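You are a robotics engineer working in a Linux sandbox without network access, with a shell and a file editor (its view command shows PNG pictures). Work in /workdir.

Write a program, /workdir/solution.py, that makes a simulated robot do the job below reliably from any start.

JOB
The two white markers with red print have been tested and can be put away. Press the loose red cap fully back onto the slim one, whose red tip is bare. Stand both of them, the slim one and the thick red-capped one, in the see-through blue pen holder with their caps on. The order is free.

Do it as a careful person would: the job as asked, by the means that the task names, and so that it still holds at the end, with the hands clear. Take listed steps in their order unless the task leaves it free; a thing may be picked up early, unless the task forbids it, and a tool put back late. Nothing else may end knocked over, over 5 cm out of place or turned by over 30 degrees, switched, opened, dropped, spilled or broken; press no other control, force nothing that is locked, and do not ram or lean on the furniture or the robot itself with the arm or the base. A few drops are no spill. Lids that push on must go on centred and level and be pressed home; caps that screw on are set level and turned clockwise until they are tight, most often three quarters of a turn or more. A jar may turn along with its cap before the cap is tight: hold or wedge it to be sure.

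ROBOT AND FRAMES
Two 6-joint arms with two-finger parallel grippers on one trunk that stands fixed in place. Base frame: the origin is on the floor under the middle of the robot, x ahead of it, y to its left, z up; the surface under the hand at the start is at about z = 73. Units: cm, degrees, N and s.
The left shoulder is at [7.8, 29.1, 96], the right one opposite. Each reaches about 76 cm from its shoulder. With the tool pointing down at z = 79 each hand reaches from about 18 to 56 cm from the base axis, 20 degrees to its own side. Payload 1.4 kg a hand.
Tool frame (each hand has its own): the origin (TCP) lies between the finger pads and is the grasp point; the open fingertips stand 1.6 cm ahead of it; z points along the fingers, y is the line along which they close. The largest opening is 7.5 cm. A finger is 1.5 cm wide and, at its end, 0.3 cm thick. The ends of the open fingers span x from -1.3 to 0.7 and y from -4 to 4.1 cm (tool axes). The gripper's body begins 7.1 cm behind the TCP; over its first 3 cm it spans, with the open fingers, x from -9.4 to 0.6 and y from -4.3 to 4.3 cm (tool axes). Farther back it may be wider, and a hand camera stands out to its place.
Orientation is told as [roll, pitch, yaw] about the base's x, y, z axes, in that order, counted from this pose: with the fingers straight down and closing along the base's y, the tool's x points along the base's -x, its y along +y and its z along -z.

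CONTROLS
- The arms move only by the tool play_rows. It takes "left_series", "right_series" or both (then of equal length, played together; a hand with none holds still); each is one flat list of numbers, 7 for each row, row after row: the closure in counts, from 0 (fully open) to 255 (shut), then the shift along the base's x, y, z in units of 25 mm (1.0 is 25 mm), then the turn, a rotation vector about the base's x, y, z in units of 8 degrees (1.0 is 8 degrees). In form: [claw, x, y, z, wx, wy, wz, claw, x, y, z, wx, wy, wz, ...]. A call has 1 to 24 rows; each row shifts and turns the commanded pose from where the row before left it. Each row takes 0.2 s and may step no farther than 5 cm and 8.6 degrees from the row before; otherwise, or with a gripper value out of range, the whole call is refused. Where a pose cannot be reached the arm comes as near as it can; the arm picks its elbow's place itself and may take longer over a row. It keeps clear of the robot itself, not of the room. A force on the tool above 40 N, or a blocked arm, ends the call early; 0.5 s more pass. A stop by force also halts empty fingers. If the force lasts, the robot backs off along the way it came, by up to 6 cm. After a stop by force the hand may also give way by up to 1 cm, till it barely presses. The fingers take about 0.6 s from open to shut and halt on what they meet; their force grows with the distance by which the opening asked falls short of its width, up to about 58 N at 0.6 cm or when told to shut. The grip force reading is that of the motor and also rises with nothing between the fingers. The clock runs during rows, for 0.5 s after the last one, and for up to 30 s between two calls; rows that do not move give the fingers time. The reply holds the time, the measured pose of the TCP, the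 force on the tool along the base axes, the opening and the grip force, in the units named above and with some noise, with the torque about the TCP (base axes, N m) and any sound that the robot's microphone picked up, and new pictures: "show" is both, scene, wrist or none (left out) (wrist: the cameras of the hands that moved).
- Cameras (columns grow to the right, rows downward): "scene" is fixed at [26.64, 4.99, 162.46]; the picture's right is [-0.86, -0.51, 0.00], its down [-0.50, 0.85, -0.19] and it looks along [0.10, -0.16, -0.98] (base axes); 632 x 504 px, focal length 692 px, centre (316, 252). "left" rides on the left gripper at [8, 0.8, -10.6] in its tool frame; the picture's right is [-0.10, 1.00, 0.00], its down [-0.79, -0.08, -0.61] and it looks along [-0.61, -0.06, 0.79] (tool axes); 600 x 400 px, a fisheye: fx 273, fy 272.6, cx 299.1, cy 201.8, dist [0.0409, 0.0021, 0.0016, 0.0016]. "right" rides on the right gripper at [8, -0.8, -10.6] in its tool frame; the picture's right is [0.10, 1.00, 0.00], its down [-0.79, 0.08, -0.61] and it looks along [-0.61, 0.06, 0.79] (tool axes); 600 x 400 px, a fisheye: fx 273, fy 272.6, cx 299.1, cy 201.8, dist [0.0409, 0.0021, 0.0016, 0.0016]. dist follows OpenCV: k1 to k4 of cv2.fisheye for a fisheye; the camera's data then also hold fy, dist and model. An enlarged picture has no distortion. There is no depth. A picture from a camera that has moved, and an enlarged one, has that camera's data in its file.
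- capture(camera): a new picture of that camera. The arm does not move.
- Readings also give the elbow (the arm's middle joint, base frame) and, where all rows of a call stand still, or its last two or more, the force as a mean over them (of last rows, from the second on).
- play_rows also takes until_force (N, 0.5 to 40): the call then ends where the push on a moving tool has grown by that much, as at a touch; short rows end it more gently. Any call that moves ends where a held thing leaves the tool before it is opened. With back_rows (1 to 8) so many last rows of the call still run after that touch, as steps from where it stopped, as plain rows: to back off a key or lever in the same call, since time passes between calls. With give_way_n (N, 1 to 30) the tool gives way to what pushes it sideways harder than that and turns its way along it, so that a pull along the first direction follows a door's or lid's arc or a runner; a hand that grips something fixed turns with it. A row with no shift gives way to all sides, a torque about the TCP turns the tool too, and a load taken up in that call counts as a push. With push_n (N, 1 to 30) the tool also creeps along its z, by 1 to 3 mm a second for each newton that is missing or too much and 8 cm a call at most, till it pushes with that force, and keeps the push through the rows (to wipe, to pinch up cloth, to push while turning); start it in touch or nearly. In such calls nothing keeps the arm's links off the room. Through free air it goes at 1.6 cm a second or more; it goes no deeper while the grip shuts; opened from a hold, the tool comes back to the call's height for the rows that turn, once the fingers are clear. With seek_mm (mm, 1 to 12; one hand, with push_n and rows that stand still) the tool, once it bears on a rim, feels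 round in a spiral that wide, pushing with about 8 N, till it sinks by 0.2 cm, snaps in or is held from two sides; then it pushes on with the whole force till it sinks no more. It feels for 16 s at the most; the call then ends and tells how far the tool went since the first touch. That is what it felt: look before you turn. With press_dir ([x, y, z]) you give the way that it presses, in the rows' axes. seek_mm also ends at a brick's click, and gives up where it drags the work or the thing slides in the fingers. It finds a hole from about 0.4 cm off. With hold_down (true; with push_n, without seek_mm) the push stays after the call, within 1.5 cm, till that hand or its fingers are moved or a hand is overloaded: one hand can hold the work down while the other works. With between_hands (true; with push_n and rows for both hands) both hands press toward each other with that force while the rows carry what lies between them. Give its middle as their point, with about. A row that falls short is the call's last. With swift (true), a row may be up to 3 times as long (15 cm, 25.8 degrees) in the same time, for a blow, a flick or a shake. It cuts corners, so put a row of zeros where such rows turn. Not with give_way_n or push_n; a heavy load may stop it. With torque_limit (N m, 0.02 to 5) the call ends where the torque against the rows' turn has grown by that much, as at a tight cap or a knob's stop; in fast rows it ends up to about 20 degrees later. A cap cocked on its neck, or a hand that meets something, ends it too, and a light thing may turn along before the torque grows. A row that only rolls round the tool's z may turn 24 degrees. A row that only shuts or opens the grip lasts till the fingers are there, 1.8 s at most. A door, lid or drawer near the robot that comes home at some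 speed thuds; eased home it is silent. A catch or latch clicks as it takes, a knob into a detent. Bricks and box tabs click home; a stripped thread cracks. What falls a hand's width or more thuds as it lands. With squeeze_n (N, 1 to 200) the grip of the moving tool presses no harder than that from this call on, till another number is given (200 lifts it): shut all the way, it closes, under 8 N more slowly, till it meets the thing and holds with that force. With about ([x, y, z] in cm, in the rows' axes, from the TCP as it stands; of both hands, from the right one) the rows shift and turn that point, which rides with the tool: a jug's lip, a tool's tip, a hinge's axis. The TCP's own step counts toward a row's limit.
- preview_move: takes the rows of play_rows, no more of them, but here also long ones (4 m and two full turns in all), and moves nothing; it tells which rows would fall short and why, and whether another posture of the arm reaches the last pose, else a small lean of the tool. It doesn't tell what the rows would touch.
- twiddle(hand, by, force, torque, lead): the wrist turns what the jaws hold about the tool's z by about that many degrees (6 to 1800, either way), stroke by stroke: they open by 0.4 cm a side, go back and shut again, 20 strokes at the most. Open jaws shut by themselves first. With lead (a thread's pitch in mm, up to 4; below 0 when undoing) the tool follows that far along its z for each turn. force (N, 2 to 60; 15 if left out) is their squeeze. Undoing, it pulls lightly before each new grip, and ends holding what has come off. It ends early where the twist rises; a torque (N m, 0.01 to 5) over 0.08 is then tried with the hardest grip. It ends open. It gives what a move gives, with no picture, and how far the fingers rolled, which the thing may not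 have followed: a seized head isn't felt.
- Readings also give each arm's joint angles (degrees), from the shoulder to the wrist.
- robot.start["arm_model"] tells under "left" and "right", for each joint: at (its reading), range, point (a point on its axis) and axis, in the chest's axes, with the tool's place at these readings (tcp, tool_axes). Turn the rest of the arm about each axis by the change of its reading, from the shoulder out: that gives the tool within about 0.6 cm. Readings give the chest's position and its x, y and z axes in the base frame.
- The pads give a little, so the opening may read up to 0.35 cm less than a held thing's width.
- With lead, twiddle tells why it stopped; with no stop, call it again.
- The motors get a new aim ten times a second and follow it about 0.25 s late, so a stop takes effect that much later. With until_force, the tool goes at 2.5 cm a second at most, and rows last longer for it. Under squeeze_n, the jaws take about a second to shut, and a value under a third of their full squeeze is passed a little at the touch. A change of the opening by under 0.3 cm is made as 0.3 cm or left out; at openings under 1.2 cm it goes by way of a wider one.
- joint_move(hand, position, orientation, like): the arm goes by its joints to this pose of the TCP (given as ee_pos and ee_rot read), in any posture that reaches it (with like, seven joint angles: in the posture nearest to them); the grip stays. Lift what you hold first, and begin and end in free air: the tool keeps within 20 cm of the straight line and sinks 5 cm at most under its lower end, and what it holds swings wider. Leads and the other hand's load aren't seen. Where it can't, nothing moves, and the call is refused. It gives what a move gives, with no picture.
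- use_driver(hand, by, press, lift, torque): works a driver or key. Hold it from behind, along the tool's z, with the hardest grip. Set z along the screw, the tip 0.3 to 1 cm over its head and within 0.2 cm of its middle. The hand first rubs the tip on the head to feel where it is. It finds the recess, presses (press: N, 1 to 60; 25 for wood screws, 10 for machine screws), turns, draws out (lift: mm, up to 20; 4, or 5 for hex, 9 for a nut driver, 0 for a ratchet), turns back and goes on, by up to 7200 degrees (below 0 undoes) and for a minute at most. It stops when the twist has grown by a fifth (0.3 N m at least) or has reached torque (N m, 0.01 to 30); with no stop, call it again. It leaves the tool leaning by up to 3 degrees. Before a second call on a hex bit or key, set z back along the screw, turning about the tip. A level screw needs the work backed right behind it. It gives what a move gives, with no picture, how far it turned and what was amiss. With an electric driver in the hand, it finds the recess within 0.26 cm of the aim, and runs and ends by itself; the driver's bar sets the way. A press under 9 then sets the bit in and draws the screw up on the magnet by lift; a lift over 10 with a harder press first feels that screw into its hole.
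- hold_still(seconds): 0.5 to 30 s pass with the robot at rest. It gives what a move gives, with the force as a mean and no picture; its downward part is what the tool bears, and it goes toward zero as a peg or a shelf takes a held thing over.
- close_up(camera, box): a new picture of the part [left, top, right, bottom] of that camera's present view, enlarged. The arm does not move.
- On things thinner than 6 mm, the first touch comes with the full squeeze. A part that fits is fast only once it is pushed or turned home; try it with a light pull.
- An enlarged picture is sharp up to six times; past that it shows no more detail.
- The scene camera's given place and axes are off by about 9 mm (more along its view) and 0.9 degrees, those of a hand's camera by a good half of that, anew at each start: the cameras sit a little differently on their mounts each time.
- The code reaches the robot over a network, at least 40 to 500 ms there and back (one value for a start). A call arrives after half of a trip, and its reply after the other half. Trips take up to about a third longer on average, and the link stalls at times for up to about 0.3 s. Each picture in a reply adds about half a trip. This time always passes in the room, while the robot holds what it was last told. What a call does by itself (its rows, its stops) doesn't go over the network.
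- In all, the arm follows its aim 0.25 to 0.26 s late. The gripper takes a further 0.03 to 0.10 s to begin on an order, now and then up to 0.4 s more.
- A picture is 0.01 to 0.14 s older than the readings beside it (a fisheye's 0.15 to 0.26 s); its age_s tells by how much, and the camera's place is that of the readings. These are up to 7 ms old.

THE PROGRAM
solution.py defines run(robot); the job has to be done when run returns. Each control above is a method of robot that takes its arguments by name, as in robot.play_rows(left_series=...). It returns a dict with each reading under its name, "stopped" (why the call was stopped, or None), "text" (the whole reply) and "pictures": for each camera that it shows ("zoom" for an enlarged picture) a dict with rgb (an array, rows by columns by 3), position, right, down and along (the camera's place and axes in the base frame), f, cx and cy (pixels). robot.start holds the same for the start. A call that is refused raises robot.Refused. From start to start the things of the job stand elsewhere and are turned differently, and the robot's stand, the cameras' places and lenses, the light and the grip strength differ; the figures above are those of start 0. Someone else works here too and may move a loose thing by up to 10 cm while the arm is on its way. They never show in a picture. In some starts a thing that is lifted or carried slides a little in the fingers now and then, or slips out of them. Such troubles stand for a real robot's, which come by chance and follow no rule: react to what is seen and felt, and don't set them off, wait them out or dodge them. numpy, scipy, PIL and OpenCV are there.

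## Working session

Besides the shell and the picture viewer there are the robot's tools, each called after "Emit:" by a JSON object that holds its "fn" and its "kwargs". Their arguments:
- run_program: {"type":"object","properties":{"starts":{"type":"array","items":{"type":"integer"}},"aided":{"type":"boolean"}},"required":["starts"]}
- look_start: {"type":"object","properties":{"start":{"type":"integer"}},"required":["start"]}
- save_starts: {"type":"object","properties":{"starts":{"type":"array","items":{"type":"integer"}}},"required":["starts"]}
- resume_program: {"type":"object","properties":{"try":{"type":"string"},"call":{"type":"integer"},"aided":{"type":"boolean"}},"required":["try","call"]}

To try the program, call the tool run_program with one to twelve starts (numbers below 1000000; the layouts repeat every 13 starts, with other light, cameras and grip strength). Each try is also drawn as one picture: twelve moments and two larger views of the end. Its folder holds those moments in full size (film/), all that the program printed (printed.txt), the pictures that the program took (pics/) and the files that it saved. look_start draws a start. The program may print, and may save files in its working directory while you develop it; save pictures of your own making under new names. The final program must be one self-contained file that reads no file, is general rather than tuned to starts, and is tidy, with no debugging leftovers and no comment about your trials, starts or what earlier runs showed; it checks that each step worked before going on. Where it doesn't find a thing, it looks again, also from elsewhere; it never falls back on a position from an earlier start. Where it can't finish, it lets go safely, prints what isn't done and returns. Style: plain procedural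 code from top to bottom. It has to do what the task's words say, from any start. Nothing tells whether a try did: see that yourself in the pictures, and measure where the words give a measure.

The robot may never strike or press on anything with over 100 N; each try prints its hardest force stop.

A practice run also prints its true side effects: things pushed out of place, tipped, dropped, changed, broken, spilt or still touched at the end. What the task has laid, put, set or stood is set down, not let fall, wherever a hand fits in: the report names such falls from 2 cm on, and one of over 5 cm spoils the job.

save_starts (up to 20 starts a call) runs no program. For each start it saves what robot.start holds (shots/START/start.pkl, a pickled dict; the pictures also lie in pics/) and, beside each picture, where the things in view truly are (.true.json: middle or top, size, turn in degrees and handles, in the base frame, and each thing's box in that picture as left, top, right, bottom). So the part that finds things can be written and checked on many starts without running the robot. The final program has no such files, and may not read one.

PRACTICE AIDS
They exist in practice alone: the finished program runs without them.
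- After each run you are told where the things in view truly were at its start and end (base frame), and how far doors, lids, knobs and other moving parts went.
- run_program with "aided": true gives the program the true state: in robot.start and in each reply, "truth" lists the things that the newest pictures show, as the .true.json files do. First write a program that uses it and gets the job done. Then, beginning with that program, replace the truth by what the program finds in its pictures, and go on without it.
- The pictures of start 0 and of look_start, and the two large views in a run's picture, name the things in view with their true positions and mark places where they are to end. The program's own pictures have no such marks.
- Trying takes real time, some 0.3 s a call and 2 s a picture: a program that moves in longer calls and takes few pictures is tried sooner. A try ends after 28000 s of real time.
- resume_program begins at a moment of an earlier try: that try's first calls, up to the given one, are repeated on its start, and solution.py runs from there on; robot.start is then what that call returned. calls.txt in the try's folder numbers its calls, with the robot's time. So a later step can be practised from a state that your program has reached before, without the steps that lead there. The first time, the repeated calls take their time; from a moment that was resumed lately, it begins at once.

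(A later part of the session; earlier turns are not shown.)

```bash
cd /workdir && cat src/b_vision.py
```

```text
# ---------------------------------------------------------------- pictures

def camera_axes(view):
    return np.array([view["right"], view["down"], view["along"]], float)


def project(view, points):
    c = (np.asarray(points, float) - view["position"]) @ camera_axes(view).T
    x, y, z = c[..., 0], c[..., 1], c[..., 2]
    if view.get("model") == "fisheye":
        r = np.hypot(x, y) + 1e-9
        t = np.arctan2(r, z)
        k, t2 = view["dist"], t * t
        scale = t * (1 + t2 * (k[0] + t2 * (k[1] + t2 * (k[2] + t2 * k[3])))) / r
    else:
        scale = 1 / np.maximum(z, 1e-3)
    return np.stack([view["cx"] + view["f"] * scale * x, view["cy"] + view.get("fy", view["f"]) * scale * y], -1)


def on_plane(view, pixel, height):
    """Where the ray through a pixel meets the level plane at that height; None if it does not."""
    x, y = (pixel[0] - view["cx"]) / view["f"], (pixel[1] - view["cy"]) / view.get("fy", view["f"])
    ray = np.array([x, y, 1.0])
    if view.get("model") == "fisheye":
        r = np.hypot(x, y) + 1e-9
        t = r
        for _ in range(5):
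            t = r / np.polyval([*view["dist"][::-1], 1], t * t)
        ray = np.array([x / r * np.sin(t), y / r * np.sin(t), np.cos(t)])
    ray = unit(ray @ camera_axes(view))
    if ray[2] > -0.2:
        return None
    return view["position"] + ray * (height - view["position"][2]) / ray[2]


def in_picture(view, points, border=0):
    pixels = project(view, points)
    size = np.array(view["rgb"].shape[1::-1])
    return np.all((pixels >= border) & (pixels <= size - 1 - border), -1)


def make_view(picture):
    """A picture with its maps: kind (red, pale, either), tone (brightness, two hues), blue, its sheen, and wood."""
    view = dict(picture, position=np.array(picture["position"], float), blurred={})
    r, g, b = cv2.split(cv2.GaussianBlur(picture["rgb"].astype(np.float32), (0, 0), 0.6))
    wood = (b < 0.6 * g) & (r > 0.95 * g) & (r < 1.75 * g) & (r > 25)
    level = float(np.median(r[wood])) if wood.mean() > 0.03 else 90.0
    red = ramp((r - g - 0.6 * np.maximum(g - b, 0) - 1.8 * np.maximum(b - g, 0)) / (r + 12), 0.12, 0.34)
    pale = ramp(np.minimum(b, r * 1.25) / (np.maximum(r, b / 1.25) + 5), 0.45, 0.75) * ramp(g / level, 0.35, 0.7)
    pale *= (1 - red) * ramp(r / (g + 5), 1.65, 1.35)
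    teal = ramp((b - r) / (b + 25), 0.05, 0.17) * ramp((g - r) / (b + 25), 0.02, 0.1) * ramp(g / (b + 1), 0.55, 0.68)
    view["kind"] = np.dstack([red, pale, np.minimum(red + pale, 1)])
    view["tone"] = np.dstack([np.log(r + g + 25), 1.5 * np.log((b + 20) / (g + 20)), 1.5 * np.log((r + 20) / (g + 20))])
    view["blue"] = teal
    view["sheen"] = np.log(15 + np.minimum(np.minimum(b, 1.4 * g), 0.6 * b + 3 * np.maximum(b - r, 0)))
    view["wood"] = wood.astype(np.float32)
    view["level"] = level
    return view


def pixel_size(view, point):
    """Centimetres to a pixel at that point."""
    offset = point - view["position"]
    if view.get("model") == "fisheye":
        return np.linalg.norm(offset) / view["f"]
    return abs(offset @ view["along"]) / view["f"]


def sample(view, maps, points, blur):
    """The values of these maps at points in space, blurred by so many pixels."""
    step = int(np.clip(np.round(2 * np.log2(max(blur, 0.1))), -2, 9))
    pixels = project(view, points).astype(np.float32)
    values = []
    for name in maps:
        if (name, step) not in view["blurred"]:
            view["blurred"][name, step] = cv2.GaussianBlur(view[name].astype(np.float32), (0, 0), 2 ** (step / 2))
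        values.append(cv2.remap(view["blurred"][name, step], pixels[..., 0], pixels[..., 1], cv2.INTER_LINEAR,
                                borderMode=cv2.BORDER_REPLICATE))
    return values


def level_grid(xs, ys, height):
    x, y = np.meshgrid(xs, ys, indexing="ij")
    return np.dstack([x, y, np.full(x.shape, height)])


def optimise(score, spread, bands, first, prior=0.004):
    """Maximise score(offsets, band) by narrowing a cloud of guesses, band by band."""
    rng = np.random.default_rng(0)
    spread = np.asarray(spread, float)
    n = len(spread)
    mean, root = np.zeros(n), np.eye(n)
    for i, band in enumerate(bands):
        for j in range(7 if i < len(bands) - 1 else 11):
            z = mean + rng.standard_normal((first if i + j == 0 else 220, n)) @ root.T
            z[0] = mean
            best = z[np.argsort(prior * np.sum(z * z, 1) - score(z * spread, band))[:24]]
            offsets = best - (mean if i + j else best[:6].mean(0))
            covariance = offsets.T @ offsets / len(best)
            if i + j:
                covariance = 0.75 * covariance + 0.25 * root @ root.T
            mean, root = best[:12 if i + j else 6].mean(0), np.linalg.cholesky(covariance + 1e-8 * np.eye(n))
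        root = root * 1.5
    return mean * spread, float(score(mean[None] * spread, bands[-1])[0])


# ---------------------------------------------------------------- markers and the cap in a picture

def outline(name, spacing):
    """Probes on a shape's outline: s, radius, sideways part, part along the axis, colour, is a seam, weight."""
    pieces = SHAPES[name]
    probes = []
    for s0, s1, r0, r1, colour in pieces:
        n = max(1, int(round((s1 - s0) / spacing)))
        weight = (s1 - s0) / n * (2 if r0 < 0.2 else 1)
        for t in (np.arange(n) + 0.5) / n:
            probes += [(s0 + t * (s1 - s0), r0 + t * (r1 - r0), side, 0, colour, 0, weight) for side in (-1, 1)]
    rims = [(0.0, pieces[0][2], -1, pieces[0][4], 0), (pieces[-1][1], pieces[-1][3], 1, pieces[-1][4], 0)]
    if len(pieces) > 1:
        rims.append((pieces[-1][0], pieces[-1][2], -1, RED, 1))
    for s, radius, way, colour, seam in rims:
        for a in np.radians([-40, -15, 15, 40]):
            probes.append((s, radius, np.sin(a), way * np.cos(a), colour, seam, 0.35 if radius < 0.2 or name == "cap" else 0.7))
    return np.array(probes)


def outline_points(view, probes, feet, axes):
    """For each guess and each probe: the point on the outline as this camera sees it, and the way out there."""
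    s, radius, side, end, _, seam = (probes[:, i][None, :, None] for i in range(6))
    axes = axes[:, None]
    centres = feet[:, None] + axes * s
    rays = unit(centres - view["position"])
    sideways = unit(np.cross(axes, rays))
    away = np.where((seam > 0) | (end * np.sum(axes * rays, -1, keepdims=True) > 0), 1, -1)
    points = centres + radius * (side * sideways + np.abs(end) * away * np.cross(axes, sideways))
    flat = np.where(end == 0, 1, np.abs(np.sum(axes * rays, -1, keepdims=True)))
    return points, unit(flat * side * sideways + end * np.cross(rays, sideways))


def outline_scores(view, probes, feet, axes, band):
    """For each guess and each probe: is there an edge, with the thing's colour on its inner side?"""
    points, normals = outline_points(view, probes, feet, axes)
    pixel = pixel_size(view, points[0].mean(0))
    band = max(band, 1.2 * pixel)
    depth = np.minimum(band, np.maximum(probes[:, 1], 0.3 * np.abs(probes[:, 3])))[:, None]
    inner, inner_tone = sample(view, ("kind", "tone"), points - normals * depth, 0.5 * band / pixel)
    outer, outer_tone = sample(view, ("kind", "tone"), points + normals * band, 0.5 * band / pixel)
    index, colour = np.arange(len(probes)), probes[:, 4].astype(int)
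    inner, outer = inner[:, index, colour], outer[:, index, colour]
    step = np.maximum(np.linalg.norm(inner_tone - outer_tone, axis=-1) - 0.08, 0)
    edge = step / (step + 0.25) * np.where(colour == RED, 0.7 * inner, 0.35 + 0.55 * inner)
    return edge + (1 - edge) * np.maximum(inner - outer, 0)


def snap_to_edges(view, probes, placed, x, spread):
    """Refine the offsets x by least squares on the picture's nearest edges, with the spread as what was known before."""
    for _ in range(3):
        nudged = x + np.r_[np.zeros((1, len(x))), np.diag(0.01 * spread)]
        points, normals = outline_points(view, probes, *placed(nudged))
        pixel = pixel_size(view, points[0].mean(0))
        reach = max(0.13, 3 * pixel)
        steps = np.linspace(-reach, reach, 25)
        profile = sample(view, ["rgb"], points[0][:, None] + normals[0][:, None] * steps[:, None], 0.012 / pixel + 0.5)[0]
        slope = np.linalg.norm(np.gradient(profile, axis=1), axis=-1) * np.cos(steps / reach)
        peak = np.maximum(slope - 0.65 * slope.max(1, keepdims=True), 0) + 1e-9
        misses = peak @ steps / peak.sum(1)
        trust = probes[:, 6] / probes[:, 6].sum() * outline_scores(view, probes, *placed(x[None]), 0.12)[0]
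        # The last unknown is by how much all edges seem to lie too far out.
        slopes = np.c_[100 * np.sum((points[1:] - points[0]) * normals[0], -1).T, np.full(len(probes), 0.012)]
        before, step, noise = np.r_[x / (spread + 1e-9), 0], np.zeros(len(x) + 1), 0.015 + 0.4 * pixel
        for _ in range(5):
            weights = 12 * trust / (noise ** 2 + 0.5 * (misses - slopes @ step) ** 2)
            step = np.linalg.solve(slopes.T * weights @ slopes + np.eye(len(step)), slopes.T * weights @ misses - before)
        x = x + step[:-1] * spread
    debug_edges(probes, misses - slopes[:, :-1] @ step[:-1], trust)
    return x


def fit_thing(view, guess, shift, swing, bands, normal=None, span=None, pivot=None):
    """Fit a shape to a picture, or only its part within span.

    shift: the spread of its place (cm) along its axis, along normal and square to both;
    swing: the spread of its axis (degrees) in the last two directions, about pivot. normal is level if left out."""
    debug_args(view, guess, shift, swing, bands, normal, span, pivot)
    name, axis = guess["name"], guess["axis"]
    span = span or (0, LENGTH[name])
    probes = outline(name, (span[1] - span[0]) / 26)
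    keep = (probes[:, 0] >= span[0]) & (probes[:, 0] <= span[1])
    shown = keep & in_picture(view, guess["foot"] + probes[:, :1] * axis, 3)
    if probes[shown, 6].sum() < 0.4 * probes[keep, 6].sum():
        return dict(guess, score=0.0)
    probes = probes[shown]
    weights = probes[:, 6] / probes[:, 6].sum()
    pivot = pivot or weights @ probes[:, 0]
    if normal is None:
        normal = [0, 1, 0] if stands(guess) else np.cross(UP, axis)
    directions, spread = frame(axis, normal).T, np.array([*shift, *swing], float)

    def placed(x):
        axes = unit(axis + np.radians(x[:, 3:]) @ directions[1:])
        return along(guess, pivot) + x[:, :3] @ directions - pivot * axes, axes

    def scores(x, band):
        return outline_scores(view, probes, *placed(x), band) @ weights

    x, score = optimise(scores, spread, bands, 1500 if max(shift) < 1 else 4000)
    snapped = snap_to_edges(view, probes, placed, x, spread)[None]
    feet, axes = placed(snapped if scores(snapped, bands[-1])[0] > 0.75 * score else x[None])
    debug_fit(view, [make_thing(name, feet[0], axes[0], score)], name)
    return make_thing(name, feet[0], axes[0], score)


def fit_upright_marker(view, guess):
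    """Fit a marker that hangs by its cap: first the red seam, then the white body, which may hardly stand out."""
    seam = SHAPES[guess["name"]][-1][0]
    normal = np.cross(UP, along(guess, seam) - view["position"])
    cap = fit_thing(view, guess, [1.3, 1.6, 0.0], [1, 0], [0.8, 0.45, 0.25, 0.12], normal, (seam, seam + 1.5))
    guess = dict(guess, foot=along(cap, seam) - seam * guess["axis"])
    marker = fit_thing(view, guess, [0.08, 0.06, 0.6], [3.5, 1], [0.16, 0.12, 0.08], normal, (0, seam + 1.5), seam)
    debug("   seam", cap["score"], "body", marker["score"])
    return dict(marker, score=cap["score"])


def mouth_first(view, cap):
    """The lying cap with its axis from the wider end, its mouth, to the closed one."""
    sideways = unit(np.cross(cap["axis"], middle(cap) - view["position"]))
    radii = np.linspace(0.45, 0.85, 41)
    widths = []
    for stations in (np.linspace(0.1, 0.25, 5), CAP_LENGTH - np.linspace(0.1, 0.25, 5)):
        lines = [along(cap, stations[:, None, None]) + side * sideways * radii[:, None] for side in (-1, 1)]
        slopes = [np.linalg.norm(np.gradient(sample(view, ["tone"], line, 1)[0][..., 1:].mean(0), axis=0), axis=-1) for line in lines]
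        widths.append(sum(radii[np.argmax(slope)] for slope in slopes))
    debug("   widths", widths)
    return cap if widths[0] >= widths[1] else dict(cap, foot=along(cap, CAP_LENGTH), axis=-cap["axis"])


def red_spots(view, height):
    """Places at that height where the picture shows something red, the largest first."""
    _, _, stats, centres = cv2.connectedComponentsWithStats((view["kind"][..., RED] > 0.55).astype(np.uint8))
    spots = []
    for i in 1 + np.argsort(-stats[1:, 4]):
        point = on_plane(view, centres[i], height)
        if point is not None and 12 < point[0] < 75 and abs(point[1]) < 50:
            if stats[i, 4] >= 2 and 0.06 < stats[i, 4] * pixel_size(view, point) ** 2 < 16:
                spots.append(point)
    return spots[:14]


def rough_guesses(view, name, standing):
    """Likely places of a thing on the desk, one for each red spot, the best first."""
    probes = outline(name, 0.7)
    weights = probes[:, 6] / probes[:, 6].sum()
    guesses = []
    for spot in red_spots(view, DESK + (CAP_LENGTH / 2 if standing else RADIUS[name])):
        if standing:
            feet = spot + level_grid(np.linspace(-1, 1, 9), np.linspace(-1, 1, 9), -CAP_LENGTH / 2).reshape(-1, 3)
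            axes = np.tile(UP, (len(feet), 1))
        else:
            a, s, d = map(np.ravel, np.meshgrid(np.arange(0, 360, 5.0), np.arange(0.2, LENGTH[name], 0.6), [-0.2, 0.2]))
            axes = heading(a)
            feet = spot - axes * s[:, None] + heading(a + 90) * d[:, None]
        scores = outline_scores(view, probes, feet, axes, 0.4) @ weights
        best = int(np.argmax(scores))
        guesses.append(make_thing(name, feet[best], axes[best], float(scores[best])))
    distinct = []
    for guess in sorted(guesses, key=lambda g: -g["score"]):
        if all(np.linalg.norm(middle(guess) - middle(other)) > 1.5 for other in distinct):
            distinct.append(guess)
    return distinct


# ---------------------------------------------------------------- the holder and the free desk in a picture

def blue_spots(view):
    """Places where the picture shows much of the holder's blue, the bluest first."""
    grid = level_grid(np.arange(15, 80, 0.5), np.arange(-45, 45, 0.5), RIM - 2)
    blue = sample(view, ["blue"], grid, 0.5)[0] * in_picture(view, grid)
    density = cv2.GaussianBlur(blue, (0, 0), 4)
    peaks = np.argwhere((density == cv2.dilate(density, np.ones((17, 17)))) & (density > 0.05))
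    return [grid[i, j] + 2 * UP for i, j in sorted(peaks, key=lambda at: -density[tuple(at)])[:3]]


def cross_marks():
    """Points on the dividers' top edges, from the middle of the holder's rim."""
    spokes = [heading(a) * r for a in SPOKES for r in np.linspace(0.7, 3.8, 8)]
    return np.array(spokes + [heading(a + side) * SPOKE_LENGTH for a in SPOKES for side in (-8, -5, 5, 8)])


def fit_holder(view, centre, reach, doubt, known_spin=None):
    """The middle of the holder's rim, its turn and its axis, from the thin blue lines of the dividers' top edges.

    doubt: the spread of the camera's tilt (degrees)."""
    debug_args(view, centre, reach, doubt, known_spin)
    pixel, marks = pixel_size(view, centre), cross_marks()
    disc = cv2.getStructuringElement(cv2.MORPH_ELLIPSE, (max(5, int(0.45 / pixel) | 1),) * 2)
    lines = ramp(cv2.morphologyEx(view["sheen"], cv2.MORPH_TOPHAT, disc), 0.02, 0.1) * cv2.dilate(view["blue"], disc)
    view = dict(view, lines=np.pad(lines[1:-1, 1:-1], 1), blurred={})

    def match(points, band):
        return np.tanh(2.5 * np.sqrt(band / 0.05) * sample(view, ["lines"], points, band / pixel)[0]).mean(1)

    offsets = np.arange(-reach, reach, 0.25)
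    grid = level_grid(centre[0] + offsets, centre[1] + offsets, RIM).reshape(-1, 3)
    spins = np.arange(0, 90, 4.0) if known_spin is None else known_spin + np.arange(-12, 13, 4.0)
    scores = np.array([match(grid[:, None] + marks[:32] @ turn(UP, spin).T, 0.1) for spin in spins])
    spin, top = (choices[i] for choices, i in zip((spins, grid), np.unravel_index(np.argmax(scores), scores.shape)))
    shifts, best = np.array([[1, 0, 0], [0, 1, 0], unit(top - view["position"])]), None
    for quarter in (0, 90, 180, 270) if known_spin is None else [0]:
        def score(x, band):
            R = Rotation.from_rotvec(np.radians(x[:, 3:])).as_matrix() @ turn(UP, spin + quarter)
            points = (top + x[:, :3] @ shifts)[:, None] + marks @ R.transpose(0, 2, 1)
            return (match(points, band) + sample(view, ["lines"], points, 1.5 * band / pixel)[0].mean(1)) / 1.9

        x, value = optimise(score, [0.2, 0.2, 2, doubt, doubt, 3], [0.2, 0.1, 0.05], 800)
        if best is None or value > best["score"]:
            best = {"top": top + x[:3] @ shifts, "spin": spin + quarter + x[5], "score": value,
                    "axis": Rotation.from_rotvec(np.radians([x[3], x[4], 0])).apply(UP)}
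    debug_fit(view, [best], "holder")
    return best


def free_desk(view, things):
    """For cells of half a centimetre, the distance to the nearest one that is neither bare desk nor one of these things."""
    wood = view["wood"].copy()
    for thing in things:
        a, b = project(view, ends(thing)).astype(int).tolist()
        cv2.line(wood, a, b, 1.0, int(3.4 / pixel_size(view, thing["foot"])))
    grid = level_grid(np.arange(0, 80, 0.5), np.arange(-50, 50, 0.5), DESK)
    bare = sample({**view, "wood": wood, "blurred": {}}, ["wood"], grid, 0.4 / pixel_size(view, grid[70, 100]))[0] > 0.5
    return 0.5 * cv2.distanceTransform((bare & in_picture(view, grid)).astype(np.uint8), cv2.DIST_L2, 5)
```

```bash
cd /workdir && cat src/c_motion.py src/d_look.py
```

```text
# ---------------------------------------------------------------- the arms

PAD = np.array([-0.3, 0.0, 1.0])  # tool frame: where the fingertips hold a round thing
OPENING = 4.0  # of the fingers, to take a thing or let it go
SAG = 1.5  # a hand may hang this much lower than it reads


def link_angles(arm, pose):
    """The six angles of the arm's links for a pose of the tool; NaN out of reach."""
    p, R = pose
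    wrist = p + R @ arm["wrist"] - arm["base"]
    bearing = np.arctan2(wrist[1], wrist[0])
    out = np.array([np.cos(bearing), np.sin(bearing), 0.0])
    z = R[:, 2]
    pitch = np.arctan2(z @ out, z[2]) % (2 * np.pi)
    upper, fore, last = arm["links"]
    r, h = wrist @ out - arm["shoulder"] - last * np.sin(pitch), wrist[2] - last * np.cos(pitch)
    d = np.hypot(r, h)
    if not abs(upper - fore) < d < upper + fore:
        return np.full(6, np.nan)
    shoulder = np.arctan2(r, h) - np.arccos((upper ** 2 + d ** 2 - fore ** 2) / (2 * upper * d))
    elbow = np.pi - np.arccos((upper ** 2 + fore ** 2 - d ** 2) / (2 * upper * fore))
    unrolled = out * np.cos(pitch) - UP * np.sin(pitch)
    swing = np.arcsin(np.clip(z[1] * out[0] - z[0] * out[1], -1, 1))
    roll = np.arctan2(-unrolled @ R[:, 1], unrolled @ R[:, 0])
    return np.degrees([bearing, shoulder, elbow, pitch - shoulder - elbow, swing, roll])


def make_arm(start, hand):
    model = start["arm_model"][hand]
    chest, origin = np.array(start["chest axes"]).T, np.array(start["chest position"])
    points = np.array(model["point"])[JOINTS] @ chest.T + origin
    axes = unit(np.array(model["axis"])[JOINTS] @ chest.T)
    pose = chest @ model["tcp"] + origin, Rotation.from_matrix(chest @ np.array(model["tool_axes"]).T).as_matrix()
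    wrist, z = points[5] + axes[5] * ((points[4] - points[5]) @ axes[5]), pose[1][:, 2]
    arm = {"at": np.array(model["at"])[JOINTS], "range": np.array(model["range"])[JOINTS], "points": points,
           "axes": axes, "pose": pose, "wrist": pose[1].T @ (wrist - pose[0]),
           "base": np.r_[points[0, :2], points[1, 2]], "shoulder": np.linalg.norm((points[1] - points[0])[:2]),
           "links": np.linalg.norm(np.diff([points[1], points[2], points[3], wrist], axis=0), axis=1),
           "sign": np.sign([axes[0, 2], 1, 1, 1, axes[4] @ np.cross(z, axes[1]), axes[5] @ z])}
    arm["zero"] = arm["at"] - arm["sign"] * link_angles(arm, pose)
    return arm


def joints_for(hand, pose):
    arm = state["arm"][hand]
    return arm["zero"] + arm["sign"] * link_angles(arm, pose)


def chain(hand, joints):
    """The tool's pose at these joint angles, and each joint's place and axis."""
    arm = state["arm"][hand]
    turns = Rotation.from_rotvec(arm["axes"] * np.radians(joints - arm["at"])[:, None]).as_matrix()
    R, t, points, axes = np.eye(3), np.zeros(3), [], []
    for point, axis, Q in zip(arm["points"], arm["axes"], turns):
        points.append(R @ point + t)
        axes.append(R @ axis)
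        R, t = R @ Q, t + R @ (point - Q @ point)
    return (R @ arm["pose"][0] + t, R @ arm["pose"][1]), np.array(points), np.array(axes)


def joint_margin(hand, pose):
    """Degrees to the nearest joint limit or to a stretched elbow."""
    joints, limits = joints_for(hand, pose), state["arm"][hand]["range"]
    margins = np.minimum(joints - limits[:, 0], limits[:, 1] - joints) - [0, 0, 24, 0, 0, 0]
    return -99.0 if np.isnan(margins).any() else float(margins.min())


def hand_pose(hand):
    reply = state["reply"]
    R = Rotation.from_euler("xyz", reply[hand + "_ee_rot"], degrees=True).as_matrix() @ DOWN
    return np.array(reply[hand + "_ee_pos"], float), R


def joint_lag(hand):
    """By how much each joint's aim leads the joint."""
    return joints_for(hand, state["aim"][hand]) - joints_for(hand, hand_pose(hand))


def nudged(hand, pose, degrees):
    """The pose with each joint turned on by so much."""
    joints = joints_for(hand, pose)
    if np.isnan(joints).any():
        return pose
    (p0, R0), (p, R) = chain(hand, joints)[0], chain(hand, joints + degrees)[0]
    return pose[0] + p - p0, R @ R0.T @ pose[1]


def finger_gap(hand):
    return float(state["reply"][hand + "_finger_gap"])


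def in_hand(hand):
    """The held thing in the base frame."""
    return to_base(state["held"][hand], hand_pose(hand))


def raised(pose, height):
    return pose[0] + UP * height, pose[1]


def other_hand(hand):
    return HANDS[1 - HANDS.index(hand)]


# ---------------------------------------------------------------- keeping clear

def hand_spheres(gap, held=None):
    """The hand as spheres (x, y, z, radius) in the tool frame; the first two are the fingertips."""
    finger = [(-0.3, 1.0, 0.3), (0.0, -0.5, 0.5), (-1.2, -0.5, 0.5), (-0.1, -2.3, 0.75), (-2.6, -2.3, 0.6),
              (-0.4, -4.2, 1.05), (-2.6, -4.2, 1.0), (-4.8, -4.2, 0.9)] + [(x, -6.1, 1.3) for x in (-0.6, -3.1, -5.6, -8.1)]
    spheres = [(x, side * (gap / 2 + r), z, r) for x, z, r in finger for side in (-1, 1)]
    spheres += [(x, y, -8.4, 1.5) for x in (-0.8, -3.2, -5.6, -8.0) for y in (-2.9, 0, 2.9)]
    spheres += [(-4.4, 0, -12, 3.5), (-4.4, 0, -16.6, 5), (-4.4, 0, -23, 6), (2, 0, -12.5, 1.3), (5, 0, -12, 1.3), (8.6, 0, -11.4, 2.4)]
    if held:
        spheres += [(*along(held, s), RADIUS[held["name"]]) for s in np.linspace(0.5, LENGTH[held["name"]] - 0.5, 7)]
    return np.array(spheres)


def placed_spheres(spheres, pose):
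    return pose[0] + spheres[:, :3] @ pose[1].T, spheres[:, 3]


def arm_spheres(hand, pose, spheres):
    """The hand's spheres placed at a pose, with more for the forearm and the wrist."""
    points, radii = placed_spheres(spheres, pose)
    places = chain(hand, np.nan_to_num(joints_for(hand, pose)))[1]
    return np.r_[points, np.linspace(places[2], places[3], 5), places[4:5]], np.r_[radii, 7.5, 7.5, 7.5, 6.5, 5.5, 6.0]


def outside(out, over):
    """The distance to a block for points so far out from its side and over its top."""
    return np.where((out > 0) & (over > 0), np.hypot(out, over), np.maximum(out, over))


def clearance(points, radii, ignore=None):
    """The least distance from these spheres to the robot's plate, the wall, the holder and the job's things."""
    distances = [outside(points[:, 0] - PLATE_EDGE, points[:, 2] - PLATE_TOP), points[:, 1] - RIGHT_LIMIT]
    if state["holder"]:
        top = state["holder"]["top"]
        distances.append(outside(np.linalg.norm((points - top)[:, :2], axis=1) - HOLDER_RADIUS, points[:, 2] - RIM))
        for offset in state["stored"].values():
            distances.append(segment_distance(points, top + offset, top + offset + 1.7 * UP) - 2.0)
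    for name, thing in state["things"].items():
        if name != ignore:
            distances.append(segment_distance(points, *ends(thing)) - RADIUS[name])
    return float(np.min(np.array(distances) - radii))


def distance_between(first, second):
    """The least distance between two sets of placed spheres."""
    return float(np.min(np.linalg.norm(first[0][:, None] - second[0], axis=2) - first[1][:, None] - second[1]))


# ---------------------------------------------------------------- moving

def play(hand, poses, rest=0, **options):
    """Take the aim through these poses, a row for each. False if the arm stopped short or lost what it held."""
    rows, (p0, R0) = [], state["aim"][hand]
    for p, R in poses:
        rows.append([state["claw"][hand], *((p - p0) / 2.5), *(turn_vector(R @ R0.T) / 8)])
        p0, R0 = p, R
    rows += [[state["claw"][hand], 0, 0, 0, 0, 0, 0]] * rest
    for i in range(0, len(rows), 24):
        series = [float(v) for row in rows[i:i + 24] for v in row]
        reply = state["reply"] = state["robot"].play_rows(**{hand + "_series": series}, **options)
        state["snapped"] |= "snap" in reply["text"]
        state["aim"][hand] = poses[min(i + 24, len(poses)) - 1] if poses else (p0, R0)
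        debug_reply(hand, reply)
        dropped = [side for side in HANDS if state["held"][side] and finger_gap(side) < 0.6]
        for side in dropped:
            state["held"][side] = None
            debug("DROPPED", side)
        if reply["stopped"] or "out of reach" in reply["text"]:
            state["aim"][hand] = nudged(hand, hand_pose(hand), state["slack"][hand].mean(0))
            return False
        if dropped:
            return False
    return True


def line(start, end, step):
    """Poses along the straight line from start to end, at most step apart."""
    shift, swing = end[0] - start[0], turn_vector(end[1] @ start[1].T)
    n = int(max(np.linalg.norm(shift) / step, np.linalg.norm(swing) / 6)) + 1
    return [(start[0] + shift * i / n, Rotation.from_rotvec(np.radians(swing) * i / n).as_matrix() @ start[1])
            for i in range(1, n + 1)]


def relax(hand):
    """Stop pressing on what the hand touches."""
    return play(hand, line(state["aim"][hand], nudged(hand, hand_pose(hand), state["slack"][hand].mean(0)), 1.0))


def steer(hand, pose, step=1.0):
    """Move the hand straight to the pose.

    Friction holds a joint until its aim leads it by the slack, which differs between the two ways of turning.
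    The slack is taken up first, and measured anew from how the joints followed."""
    start, lag, (low, high) = hand_pose(hand), joint_lag(hand), state["slack"][hand]
    before = joints_for(hand, start)
    way = joints_for(hand, pose) - before
    if np.isnan(way + lag).any():
        return False
    lead = np.where(way > 0.05, high, np.where(way < -0.05, low, np.clip(lag, low, high)))
    aims = line(state["aim"][hand], nudged(hand, start, lead), 3.0) if np.abs(lead - lag).max() > 0.3 else []
    if not play(hand, aims + [nudged(hand, stop, lead) for stop in line(start, pose, step)]):
        return False
    moved, lag = joints_for(hand, hand_pose(hand)) - before, joint_lag(hand)
    state["slack"][hand] = np.array([np.fmin(np.where(moved < -0.1, lag, low), lag), np.fmax(np.where(moved > 0.1, lag, high), lag)])
    debug_steer(hand, pose, start)
    return True


def settle(hand, pose, tolerance=0.15, tries=3):
    """Steer the hand till it is at the pose. False if something is in the way."""
    for _ in range(tries):
        p, R = hand_pose(hand)
        if np.linalg.norm(pose[0] - p) < tolerance and np.linalg.norm(turn_vector(pose[1] @ R.T)) < 8 * tolerance:
            break
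        if not steer(hand, pose) or np.linalg.norm(state["aim"][hand][0] - hand_pose(hand)[0]) > 3.0:
            return False
    return True


def rise(hand, height, step=1.5):
    return steer(hand, raised(hand_pose(hand), height), step)


def lower(hand, pose, beyond, axis=UP, step=0.4):
    """Go down the axis to the pose and at most `beyond` farther, till something bears the hand.

    Returns how far above the pose the hand came to rest; None if the arm was stopped."""
    height, held_up, free_slack = (hand_pose(hand)[0] - pose[0]) @ axis, 0.0, state["slack"][hand]
    while height > 0.15 - beyond and held_up < (1.1 if height < 0.6 else 1.8) * step:
        if not steer(hand, (pose[0] + max(height - step, -beyond) * axis, pose[1])):
            return None
        before, height = height, (hand_pose(hand)[0] - pose[0]) @ axis
        held_up = max(0.0, held_up + 0.7 * min(step, before + beyond) - max(0.0, before - height))
        if held_up == 0:
            free_slack = state["slack"][hand]
    state["slack"][hand] = free_slack
    return float(height)


def push(hand, pose, point, force):
    """Aim so far beyond the pose that the hand, held up there, presses at the point with that force (N)."""
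    _, places, axes = chain(hand, joints_for(hand, hand_pose(hand)))
    twist = np.degrees(np.cross(axes, (point - places) / 100) @ force / STIFFNESS)
    low, high = state["slack"][hand]
    return play(hand, line(state["aim"][hand], nudged(hand, pose, twist + low + (high - low) * ramp(twist, -0.3, 0.3)), 1.0))


def set_opening(hand, gap):
    """The fingers go to this opening with the hand's next move."""
    state["claw"][hand] = 255 * max(0.0, 1 - gap / 7.5)


def grip(hand, gap, squeeze=200):
    """Open the fingers to gap, or shut them with 0."""
    set_opening(hand, gap)
    play(hand, [], 2, squeeze_n=squeeze)


def joint_path(hand, poses):
    """Row-sized steps from pose to pose, even in the joints; None if one is out of reach."""
    path = []
    for a, b in zip(poses, poses[1:]):
        qa, qb = joints_for(hand, a), joints_for(hand, b)
        if np.isnan(qa + qb).any():
            return None
        if np.abs(qb - qa).max() < 0.01:
            continue
        n = int(max(np.abs(qb - qa).max() / 9, np.linalg.norm(b[0] - a[0]) / 3.5)) + 1
        while True:
            leg = [chain(hand, qa + (qb - qa) * i / n)[0] for i in range(1, n)] + [b]
            if all(np.linalg.norm(d[0] - c[0]) < 3.8 and np.trace(d[1] @ c[1].T) > 1 + 2 * np.cos(np.radians(8.4))
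                   for c, d in zip([a] + leg, leg)):
                break
            n += 1 + n // 10
        path += leg
    return path


def lifted(hand, pose, spheres, floor):
    """The pose raised till all of the hand is above floor, drawn toward the shoulder if reach needs it."""
    points, radii = placed_spheres(spheres, pose)
    p, R = raised(pose, max(0.0, floor - np.min(points[:, 2] - radii)))
    inward = unit(across(state["arm"][hand]["base"] - p, UP))
    options = [(p + inward * d, R) for d in (0, 2, 4, 7, 10, 14, -3, -6)]
    return next((o for o in options if joint_margin(hand, o) > 0), pose)


def parking_pose(hand):
    side = 1 if hand == "left" else -1
    place = [31.0, side * 24.0, 88.0] if state["held"][hand] else [25.0, side * 30.0, 95.0]
    return np.array(place), turn([0, 1, 0], -10) @ DOWN


def travel(hand, goal):
    """Go to a pose over the things on the desk, by the shortest of a few ways that keeps clear."""
    if joint_margin(hand, goal) < 0:
        return False
    start, other = state["aim"][hand], other_hand(hand)
    spheres = hand_spheres(max(finger_gap(hand), 7.5 * (1 - state["claw"][hand] / 255)), state["held"][hand])
    neighbour = arm_spheres(other, hand_pose(other), hand_spheres(finger_gap(other), state["held"][other]))

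    def room(pose):
        points, radii = placed_spheres(spheres, pose)
        return np.array([clearance(points - SAG * UP, radii), distance_between(arm_spheres(hand, pose, spheres), neighbour),
                         np.min(points[:, 2] - radii) - DESK - 6])

    wanted = np.minimum(3.0, np.minimum(room(start), room(goal)) - 0.3)
    best, best_room = None, -np.inf
    for floor, detour in [(9, 0), (13, 0), (18, 0), (24, 0), (18, 1)]:
        stops = [start, lifted(hand, start, spheres, DESK + floor)] + [raised(parking_pose(hand), 6)] * detour
        path = joint_path(hand, stops + [lifted(hand, goal, spheres, DESK + floor), goal])
        if path is not None:
            spare = min(np.min(room(pose) - wanted) for pose in [start] + path)
            if spare > best_room:
                best, best_room = path, spare
            if spare >= 0:
                break
    debug("travel", hand, goal[0], "rows", best and len(best), "spare", best_room)
    if best_room < -1.5 or not play(hand, best):
        return False
    if len(best) > 1:
        last_way = joints_for(hand, best[-1]) - joints_for(hand, best[-2])
        width = np.clip(np.diff(state["slack"][hand], axis=0)[0], 0.5 * SLACK, 2 * SLACK)
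        state["slack"][hand] = np.nan_to_num(joint_lag(hand) + width * (np.array([[0], [1]]) - ramp(last_way, -0.5, 0.5)))
    return True


def park(hand):
    if not state["held"][hand]:
        set_opening(hand, max(OPENING, finger_gap(hand)))
    if np.linalg.norm(state["aim"][hand][0] - parking_pose(hand)[0]) > 1 and not travel(hand, parking_pose(hand)):
        rise(hand, 5)
        travel(hand, parking_pose(hand))


# ---------------------------------------------------------------- looking

def look(camera):
    reply = state["robot"].capture(camera=camera)
    debug_count(reply)
    return make_view(reply["pictures"][camera])


def camera_view(camera, pose=None):
    """A camera's data as it stands now, or with its hand at that pose."""
    view = state["cameras"][camera]
    if camera not in HANDS:
        return view
    (p, R), (offset, axes) = pose or hand_pose(camera), state["lens"][camera]
    right, down, ahead = axes @ R.T
    return dict(view, position=p + R @ offset, right=right, down=down, along=ahead)


def look_closely(camera, points, margin):
    """An enlarged view of these points, with margin (cm) all round; the plain view if they fill it."""
    view, points = camera_view(camera), np.array(points)
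    pixels, size = project(view, points), np.array(view["rgb"].shape[1::-1])
    pad = margin / pixel_size(view, points.mean(0))
    low, high = np.maximum(pixels.min(0) - pad, 0), np.minimum(pixels.max(0) + pad, size)
    if np.min(high - low) < 12 or np.max(high - low) > 330:
        return look(camera)
    reply = state["robot"].close_up(camera=camera, box=[int(v) for v in (*low, *high)])
    debug_count(reply)
    return make_view(reply["pictures"]["zoom"])


def viewing_pose(hand, target, bearing, slope, distance):
    """The pose from which the hand's camera sees the target along that bearing, looking down at that slope."""
    def sight(degrees):
        return heading(bearing) * np.cos(np.radians(degrees)) - UP * np.sin(np.radians(degrees))

    offset, axes = state["lens"][hand]
    ahead, right = sight(slope - 20), heading(bearing + 90)
    R = Rotation.from_matrix(np.array([right, np.cross(ahead, right), ahead]).T @ axes).as_matrix()
    return target - distance * sight(slope) - R @ offset, R


def on_desk(thing, view):
    """The thing slid along the line of sight to where it rests on the desk."""
    name, ray = thing["name"], middle(thing) - view["position"]
    height, axis = (LENGTH[name] / 2, UP) if stands(thing) else (RADIUS[name], unit(across(thing["axis"], UP)))
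    centre = view["position"] + ray * (DESK + height - view["position"][2]) / ray[2]
    return make_thing(name, centre - axis * LENGTH[name] / 2, axis, thing["score"])


def is_taken(view, guess):
    """Is the guess's red part just the sight of another thing that is known?"""
    pixel = project(view, along(guess, LENGTH[guess["name"]] - (0.4 if guess["name"] == "bare" else 2.1)))
    known = [ends(thing) for thing in state["things"].values()]
    known += [ends(in_hand(hand)) for hand in HANDS if state["held"][hand]]
    reaches = [1.3] * len(known)
    if state["stored"] and state["holder"]:
        known.append([state["holder"]["top"] - 8 * UP, state["holder"]["top"] + 2 * UP])
        reaches.append(HOLDER_RADIUS)
    return any(segment_distance(pixel, *project(view, line)) * pixel_size(view, line[1]) < reach
               for line, reach in zip(known, reaches))


def find_thing(camera, view, name):
    """The thing as it lies or stands on the desk; None if this camera does not show it."""
    guesses = rough_guesses(view, name, False) + (rough_guesses(view, name, True) if name == "cap" else [])
    guesses = [guess for guess in guesses if guess["score"] > 0.2 and not is_taken(view, guess)]
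    guesses.sort(key=lambda guess: 0.25 * stands(guess) - guess["score"])  # a standing cap's outline also fits into a lying cap
    fits = []
    for guess in guesses[:4]:
        if fits and max(fit["score"] for fit in fits) > SURE:
            break
        close = look_closely(camera, ends(guess), 2.5)
        fit = fit_thing(close, guess, [0.6, 0.5, 0.8], [2 if stands(guess) else 6, 2], [0.4, 0.2, 0.1])
        fits.append(on_desk(mouth_first(close, fit) if name == "cap" and not stands(fit) else fit, close))
        debug("   find", camera, "rough", guess["score"], show(fits[-1]))
    return max((fit for fit in fits if fit["score"] > FOUND), key=lambda fit: fit["score"], default=None)


def find_holder(camera, view):
    for spot in blue_spots(view):
        close = look_closely(camera, [spot], 9)
        holder = fit_holder(close, spot, 4, 3 if camera in HANDS else 0.7)
        debug("   holder", holder)
        if holder["score"] > FOUND:
            ray = holder["top"] - close["position"]
            return dict(holder, top=holder["top"] + ray * (RIM - holder["top"][2]) / ray[2])
    return None


def lookouts():
    """Poses from which the hands' cameras see the working part of the desk."""
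    return [(hand, viewing_pose(hand, np.array([x, y, DESK]), bearing, 60, 32))
            for hand, x, y, bearing in [("right", 46, -12, 20), ("left", 46, 8, -25), ("right", 56, -8, 25), ("left", 54, 18, -10)]]


def survey(names, wanted):
    """Look for the holder and these things with the scene camera; if a wanted one is missing, with the hands' too."""
    for hand in HANDS:
        park(hand)
    state["things"], state["holder"] = {}, None
    for camera, pose in [("scene", None)] + lookouts():
        if pose and not travel(camera, pose):
            continue
        view = look(camera)
        state["holder"] = state["holder"] or find_holder(camera, view)
        for name in names:
            thing = state["things"].get(name) or find_thing(camera, view, name)
            if thing:
                state["things"][name] = thing
        if pose:
            park(camera)
        else:
            state["free"] = free_desk(view, state["things"].values())
        if state["holder"] and all(name in state["things"] for name in wanted):
            return


def check_grip(hand, sideways=0.07):
    """Measure how the held thing sits in the fingers. False if it is not there."""
    if not state["held"][hand]:
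        return False
    pose = hand_pose(hand)
    guess = to_base(state["held"][hand], pose)
    view = look_closely(hand, ends(guess), 2)
    span, depth, swing = ((0, CLIP), 0.1, 1) if guess["name"] == "cap" else (None, 0.2, 2)
    fit = fit_thing(view, guess, [0.6, sideways, depth], [6 * sideways, swing], [0.4, 0.2, 0.1, 0.05], pose[1][:, 1], span)
    debug("   grip", hand, state["held"][hand], "->", to_tool(fit, pose), "gap", finger_gap(hand))
    if fit["score"] > AS_EXPECTED:
        state["held"][hand] = to_tool(fit, pose)
    return fit["score"] > AS_EXPECTED


def offset_by_sights(sights, doubt):
    """How one upright thing is offset from another and how it leans from it, out of two views.

    Each sight (line of sight, offset, lean) counts only across its line. doubt draws the lean toward none."""
    rows, offsets, leans = [], [], []
    for ray, offset, lean in sights:
        _, upward, sideways = frame(unit(ray), UP).T
        rows += [sideways, 0.3 * upward]
        offsets += [row @ offset for row in rows[-2:]]
        leans.append(sideways @ lean)
    offset = np.linalg.lstsq(np.array(rows), np.array(offsets), rcond=None)[0]
    lean = np.linalg.lstsq(np.r_[rows[::2], doubt * np.eye(3)], np.r_[leans, 0, 0, 0], rcond=None)[0]
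    debug("   offset", offset, "resid", np.array(rows) @ offset - offsets, "tilts", np.degrees(leans), "lean", np.degrees(lean))
    return offset, lean
```

```bash
cd /workdir && cat src/e_plan.py src/g_run.py
```

```text
# ---------------------------------------------------------------- choosing grips and places

def grip_at(name, s, slope):
    """A thing in the tool frame, pinched at s, its axis turned by slope from the tool's x toward the wrist."""
    axis = np.array([np.cos(np.radians(slope)), 0.0, -np.sin(np.radians(slope))])
    return make_thing(name, PAD - s * axis, axis)


def placing_pose(held, foot, axis, side):
    """The tool's pose that puts the held thing there, with the fingers closing along side."""
    R = frame(axis, side) @ frame(held["axis"], [0, 1, 0]).T
    return foot - R @ held["foot"], R


def closing_sides(held, thing):
    """Directions in which the fingers may close on a thing on the desk, each with a cost."""
    if stands(thing):
        return [(0.0, side) for side in heading(np.arange(0, 360, 10.0))]
    level = np.cross(thing["axis"], UP) * np.sign(held["axis"][0])
    return [((roll / 15) ** 2, turn(thing["axis"], roll) @ level) for roll in (0, -9, 9, -17, 17)]


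def free_room(points):
    """The least distance from these points to where the desk is not bare."""
    cells = np.clip((2 * np.array(points)[:, :2] + [0, 100]).astype(int), 0, np.array(state["free"].shape) - 1)
    return float(state["free"][cells[:, 0], cells[:, 1]].min(initial=10))


def crowding(spheres, pose):
    """A cost for the hand's low parts coming near other things on the desk."""
    points, radii = placed_spheres(spheres, pose)
    return np.exp(-free_room(points[points[:, 2] - radii < DESK + 2.7]))


def risk(hand, pose, rise, spheres, ignore=None):
    """How cramped the hand is at the pose, and its joints up to `rise` over it; infinite where it cannot be."""
    joints = joint_margin(hand, pose)
    if joints < 2:
        return np.inf
    points, radii = placed_spheres(spheres, pose)
    margins = np.array([(min(joints, joint_margin(hand, raised(pose, rise))) - 2) / 5,
                        clearance(points, radii, ignore) - 0.2,
                        (np.min((points[:, 2] - radii)[6:]) - DESK - 0.2) / 0.8])
    return float(np.exp(-margins) @ [1, 3, 1]) if margins.min() > 0 else np.inf


def cheapest(options):
    """The option whose first item, its cost, is least; None if none is feasible. After failures the choice varies."""
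    return min((option for option in options if option[0] < np.inf), default=None,
               key=lambda option: option[0] + 0.5 * state["failures"] * state["dice"].random())


def best_grasp(thing, grips):
    """Of the grips (cost, hand, thing in the tool frame), the easiest here: cost, hand, grip and closing side."""
    spheres, options = hand_spheres(OPENING), []
    for later, hand, held in grips:
        for extra, side in closing_sides(held, thing):
            pose = placing_pose(held, thing["foot"], thing["axis"], side)
            cost = later + extra + risk(hand, pose, 7, spheres, thing["name"])
            if cost < np.inf:
                options.append((cost + 0.5 * crowding(spheres, pose), hand, held, side))
    return cheapest(options)


def best_place(hand, grips):
    """Where to put the held thing down so that it can be taken with one of the grips: cost and tool pose."""
    held, spheres, options = state["held"][hand], hand_spheres(OPENING), []
    name, standing = held["name"], held["name"] == "cap" and abs(held["axis"][2]) > 0.5
    for centre in level_grid(np.arange(29, 47, 4.0), np.arange(-18, 19, 4.0), DESK).reshape(-1, 3):
        for axis in [UP] if standing else heading(np.arange(0, 360, 30.0)):
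            thing = make_thing(name, centre if standing else centre + RADIUS[name] * UP - axis * LENGTH[name] / 2, axis)
            points = np.linspace(*ends(thing), 6)
            room = min(free_room(points) + 1, clearance(points, np.zeros(6)))
            for extra, side in closing_sides(held, thing)[::2 if standing else 5] * (room > 1):
                pose = placing_pose(held, thing["foot"], axis, side)
                cost = risk(hand, pose, 5, spheres) + 2 * np.exp(1 - room / 1.5) + 2 * crowding(spheres, pose)
                options.append((cost + np.linalg.norm(pose[0] - hand_pose(hand)[0]) / 200, pose, thing))
    ranked = []
    for cost, pose, thing in sorted((o for o in options if o[0] < np.inf), key=lambda option: option[0])[:120]:
        again = best_grasp(thing, grips)
        ranked.append((cost + (again[0] if again else 5 + angle(thing["axis"], [0, -1, 0]) / 30), pose))
    return cheapest(ranked)


def compartments(holder):
    """Offsets from the holder's axis to the middle of each of its empty compartments."""
    offsets = 2.46 * heading(holder["spin"] + (SPOKES + np.r_[SPOKES[1:], 360]) / 2)
    return [o for o in offsets if all(np.linalg.norm(o - used) > 1.8 for used in state["stored"].values())]


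def best_insertion(hand, held):
    """How to stand the held marker in the holder: cost, the compartment's offset and the closing side."""
    spheres, options = hand_spheres(OPENING - 1), []
    inward = heading(-65.0 if hand == "left" else 65.0)  # fingers that point this way leave room for the other hand to watch
    for offset in compartments(state["holder"]):
        foot = state["holder"]["top"] + offset - (RIM - HOLDER_FLOOR) * UP
        for side in heading(np.arange(0, 360, 10.0)):
            pose = placing_pose(held, foot, UP, side)
            cost = risk(hand, pose, 17, spheres)
            if cost < np.inf:
                cost += 0.5 * risk(hand, (pose[0] - 5 * pose[1][:, 2], pose[1]), 4, spheres)
                cost += 0.6 * (1 - pose[1][:, 2] @ inward) + 0.03 * (2.46 - offset @ pose[1][:, 2]) * (not state["stored"])
                options.append((cost, offset, side))
    return cheapest(options)


def storing_grips(name):
    """Grips by the cap's end that let a hand stand the marker in the holder."""
    grips = [(hand, grip_at(name, 12.2, slope)) for hand in HANDS for slope in (156, 164, 172)]
    plans = [best_insertion(hand, held) for hand, held in grips]
    return [(plan[0], *grip) for plan, grip in zip(plans, grips) if plan]


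def standing_grips():
    """The grip that lets the right hand stand the bare marker on the desk, with its neck free."""
    return [(0.0, "right", grip_at("bare", 7.5, 20))]


def capping_grips():
    """Grips from above that let the left hand push the cap on."""
    return [(0.0, "left", grip_at("cap", 2.8, 112)), (0.3, "left", grip_at("cap", 2.8, 118))]


def righting_grips():
    """Slanting grips that let a free hand stand a lying cap on its mouth."""
    return [(0.0, hand, grip_at("cap", 3.4, 144)) for hand in HANDS if not state["held"][hand]]


def best_lookouts(hand, working_pose):
    """Two poses, well apart, from which the hand's camera watches the other hand work over the holder, with their cost."""
    worker, spheres, choices = other_hand(hand), hand_spheres(7.5), []
    busy = [arm_spheres(worker, raised(working_pose, -drop), hand_spheres(OPENING, state["held"][worker])) for drop in (0, 13)]
    ahead = unit(across(working_pose[1][:, 2], UP))
    for bearing in np.arange(-110, 111, 10.0):
        options = []
        for slope in (30, 38, 46, 54):
            for distance in (26, 30, 34, 40):
                pose = viewing_pose(hand, state["holder"]["top"], bearing, slope, distance)
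                cost = risk(hand, pose, 0, spheres)
                if cost < np.inf:
                    room = min(distance_between(arm_spheres(hand, pose, spheres), arm) for arm in busy)
                    cost += np.exp((3 - room) / 1.5) + (heading(bearing) @ ahead) ** 4 + distance / 30 + abs(slope - 42) / 40
                    options.append((cost if room > 3 else np.inf, bearing, pose))
        choices += filter(None, [cheapest(options)])
    return cheapest([(a[0] + b[0] + 0.6 / np.sin(np.radians(a[1] - b[1])) ** 2, a[2], b[2])
                     for a in choices for b in choices if 20 <= a[1] - b[1] <= 120])


def best_capping():
    """Where the right hand stands the marker and how the left brings the cap: cost, spot and both closing sides."""
    marker, cap = state["held"]["right"], state["held"]["left"]
    spheres, options = hand_spheres(1.2), []
    for spot in level_grid(np.arange(27, 40, 2.0), np.arange(-8, 11, 2.0), DESK).reshape(-1, 3):
        for marker_side in heading(np.arange(18, 31, 4.0)):
            below = placing_pose(marker, spot, UP, marker_side)
            cost = risk("right", below, 4, spheres) + np.exp(1.5 - free_room([spot]))
            cost += 0.5 * np.exp(-free_room([below[0] + below[1] @ [-9.4, 0, -7.1]]) / 2)
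            for cap_side in heading(np.arange(-55, -29, 5.0)) if cost < np.inf else []:
                above = placing_pose(cap, spot + SHOULDER * UP, UP, cap_side)
                hands = distance_between(placed_spheres(spheres, below), placed_spheres(spheres, above))
                arms = distance_between(arm_spheres("right", below, spheres[:0]), arm_spheres("left", above, spheres[:0]))
                cramped = 2 * np.exp(-hands) + np.exp((3 - arms) / 1.5)
                options.append((cost + risk("left", above, 8, spheres) + cramped, spot, marker_side, cap_side))
    return cheapest(options)


# ---------------------------------------------------------------- the job

def begin(robot):
    start = robot.start
    state.clear()
    state.update(robot=robot, reply=start, cameras=start["pictures"], things={}, holder=None, free=None,
                 stored={}, capped=False, snapped=False, failures=0, dice=np.random.default_rng(0),
                 arm={}, aim={}, slack={}, claw={}, lens={}, held=dict.fromkeys(HANDS))
    for hand in HANDS:
        picture = start["pictures"][hand]
        p, R = state["aim"][hand] = hand_pose(hand)
        state["arm"][hand] = make_arm(start, hand)
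        state["slack"][hand] = np.array([-SLACK, SLACK]) / 2
        state["claw"][hand] = 0
        state["lens"][hand] = R.T @ (picture["position"] - p), camera_axes(picture) @ R


def attempt(tries, step, *arguments):
    """Try a step till it works, so many times at most."""
    for failures in range(tries):
        state["failures"] = failures
        try:
            if step(*arguments):
                return True
        except state["robot"].Refused as refusal:
            print("A call was refused:", refusal)
        debug("FAILED", step.__name__, arguments)
    return False


def empty_hands():
    """Put down what the hands still hold: on a free part of the desk, else right below."""
    for hand in HANDS:
        if state["held"][hand] and not attempt(3, put_down, hand, []):
            lowest = min(end[2] for end in ends(in_hand(hand)))
            set_down(hand, raised(hand_pose(hand), DESK + 0.5 - lowest))
        park(hand)
    return True


def run(robot):
    begin(robot)
    for _ in range(ROUNDS):
        if "thick" not in state["stored"]:
            attempt(TRIES, store_marker, "thick")
            attempt(2, empty_hands)
        if not state["capped"] and not attempt(TRIES, cap_marker):
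            attempt(2, empty_hands)
        if state["capped"] and "slim" not in state["stored"]:
            attempt(TRIES, store_marker, "slim")
            attempt(2, empty_hands)
        attempt(1, look_for_strays, list(state["stored"]))
        if len(state["stored"]) == 2:
            break
    debug_truth("red ink", "slim permanent marker cap", "pen holder")
    if not state["capped"]:
        print("Not done: the cap is not on the slim marker.")
    for name in ("thick", "slim"):
        if name not in state["stored"]:
            print(f"Not done: the {name} marker does not stand in the holder.")
```

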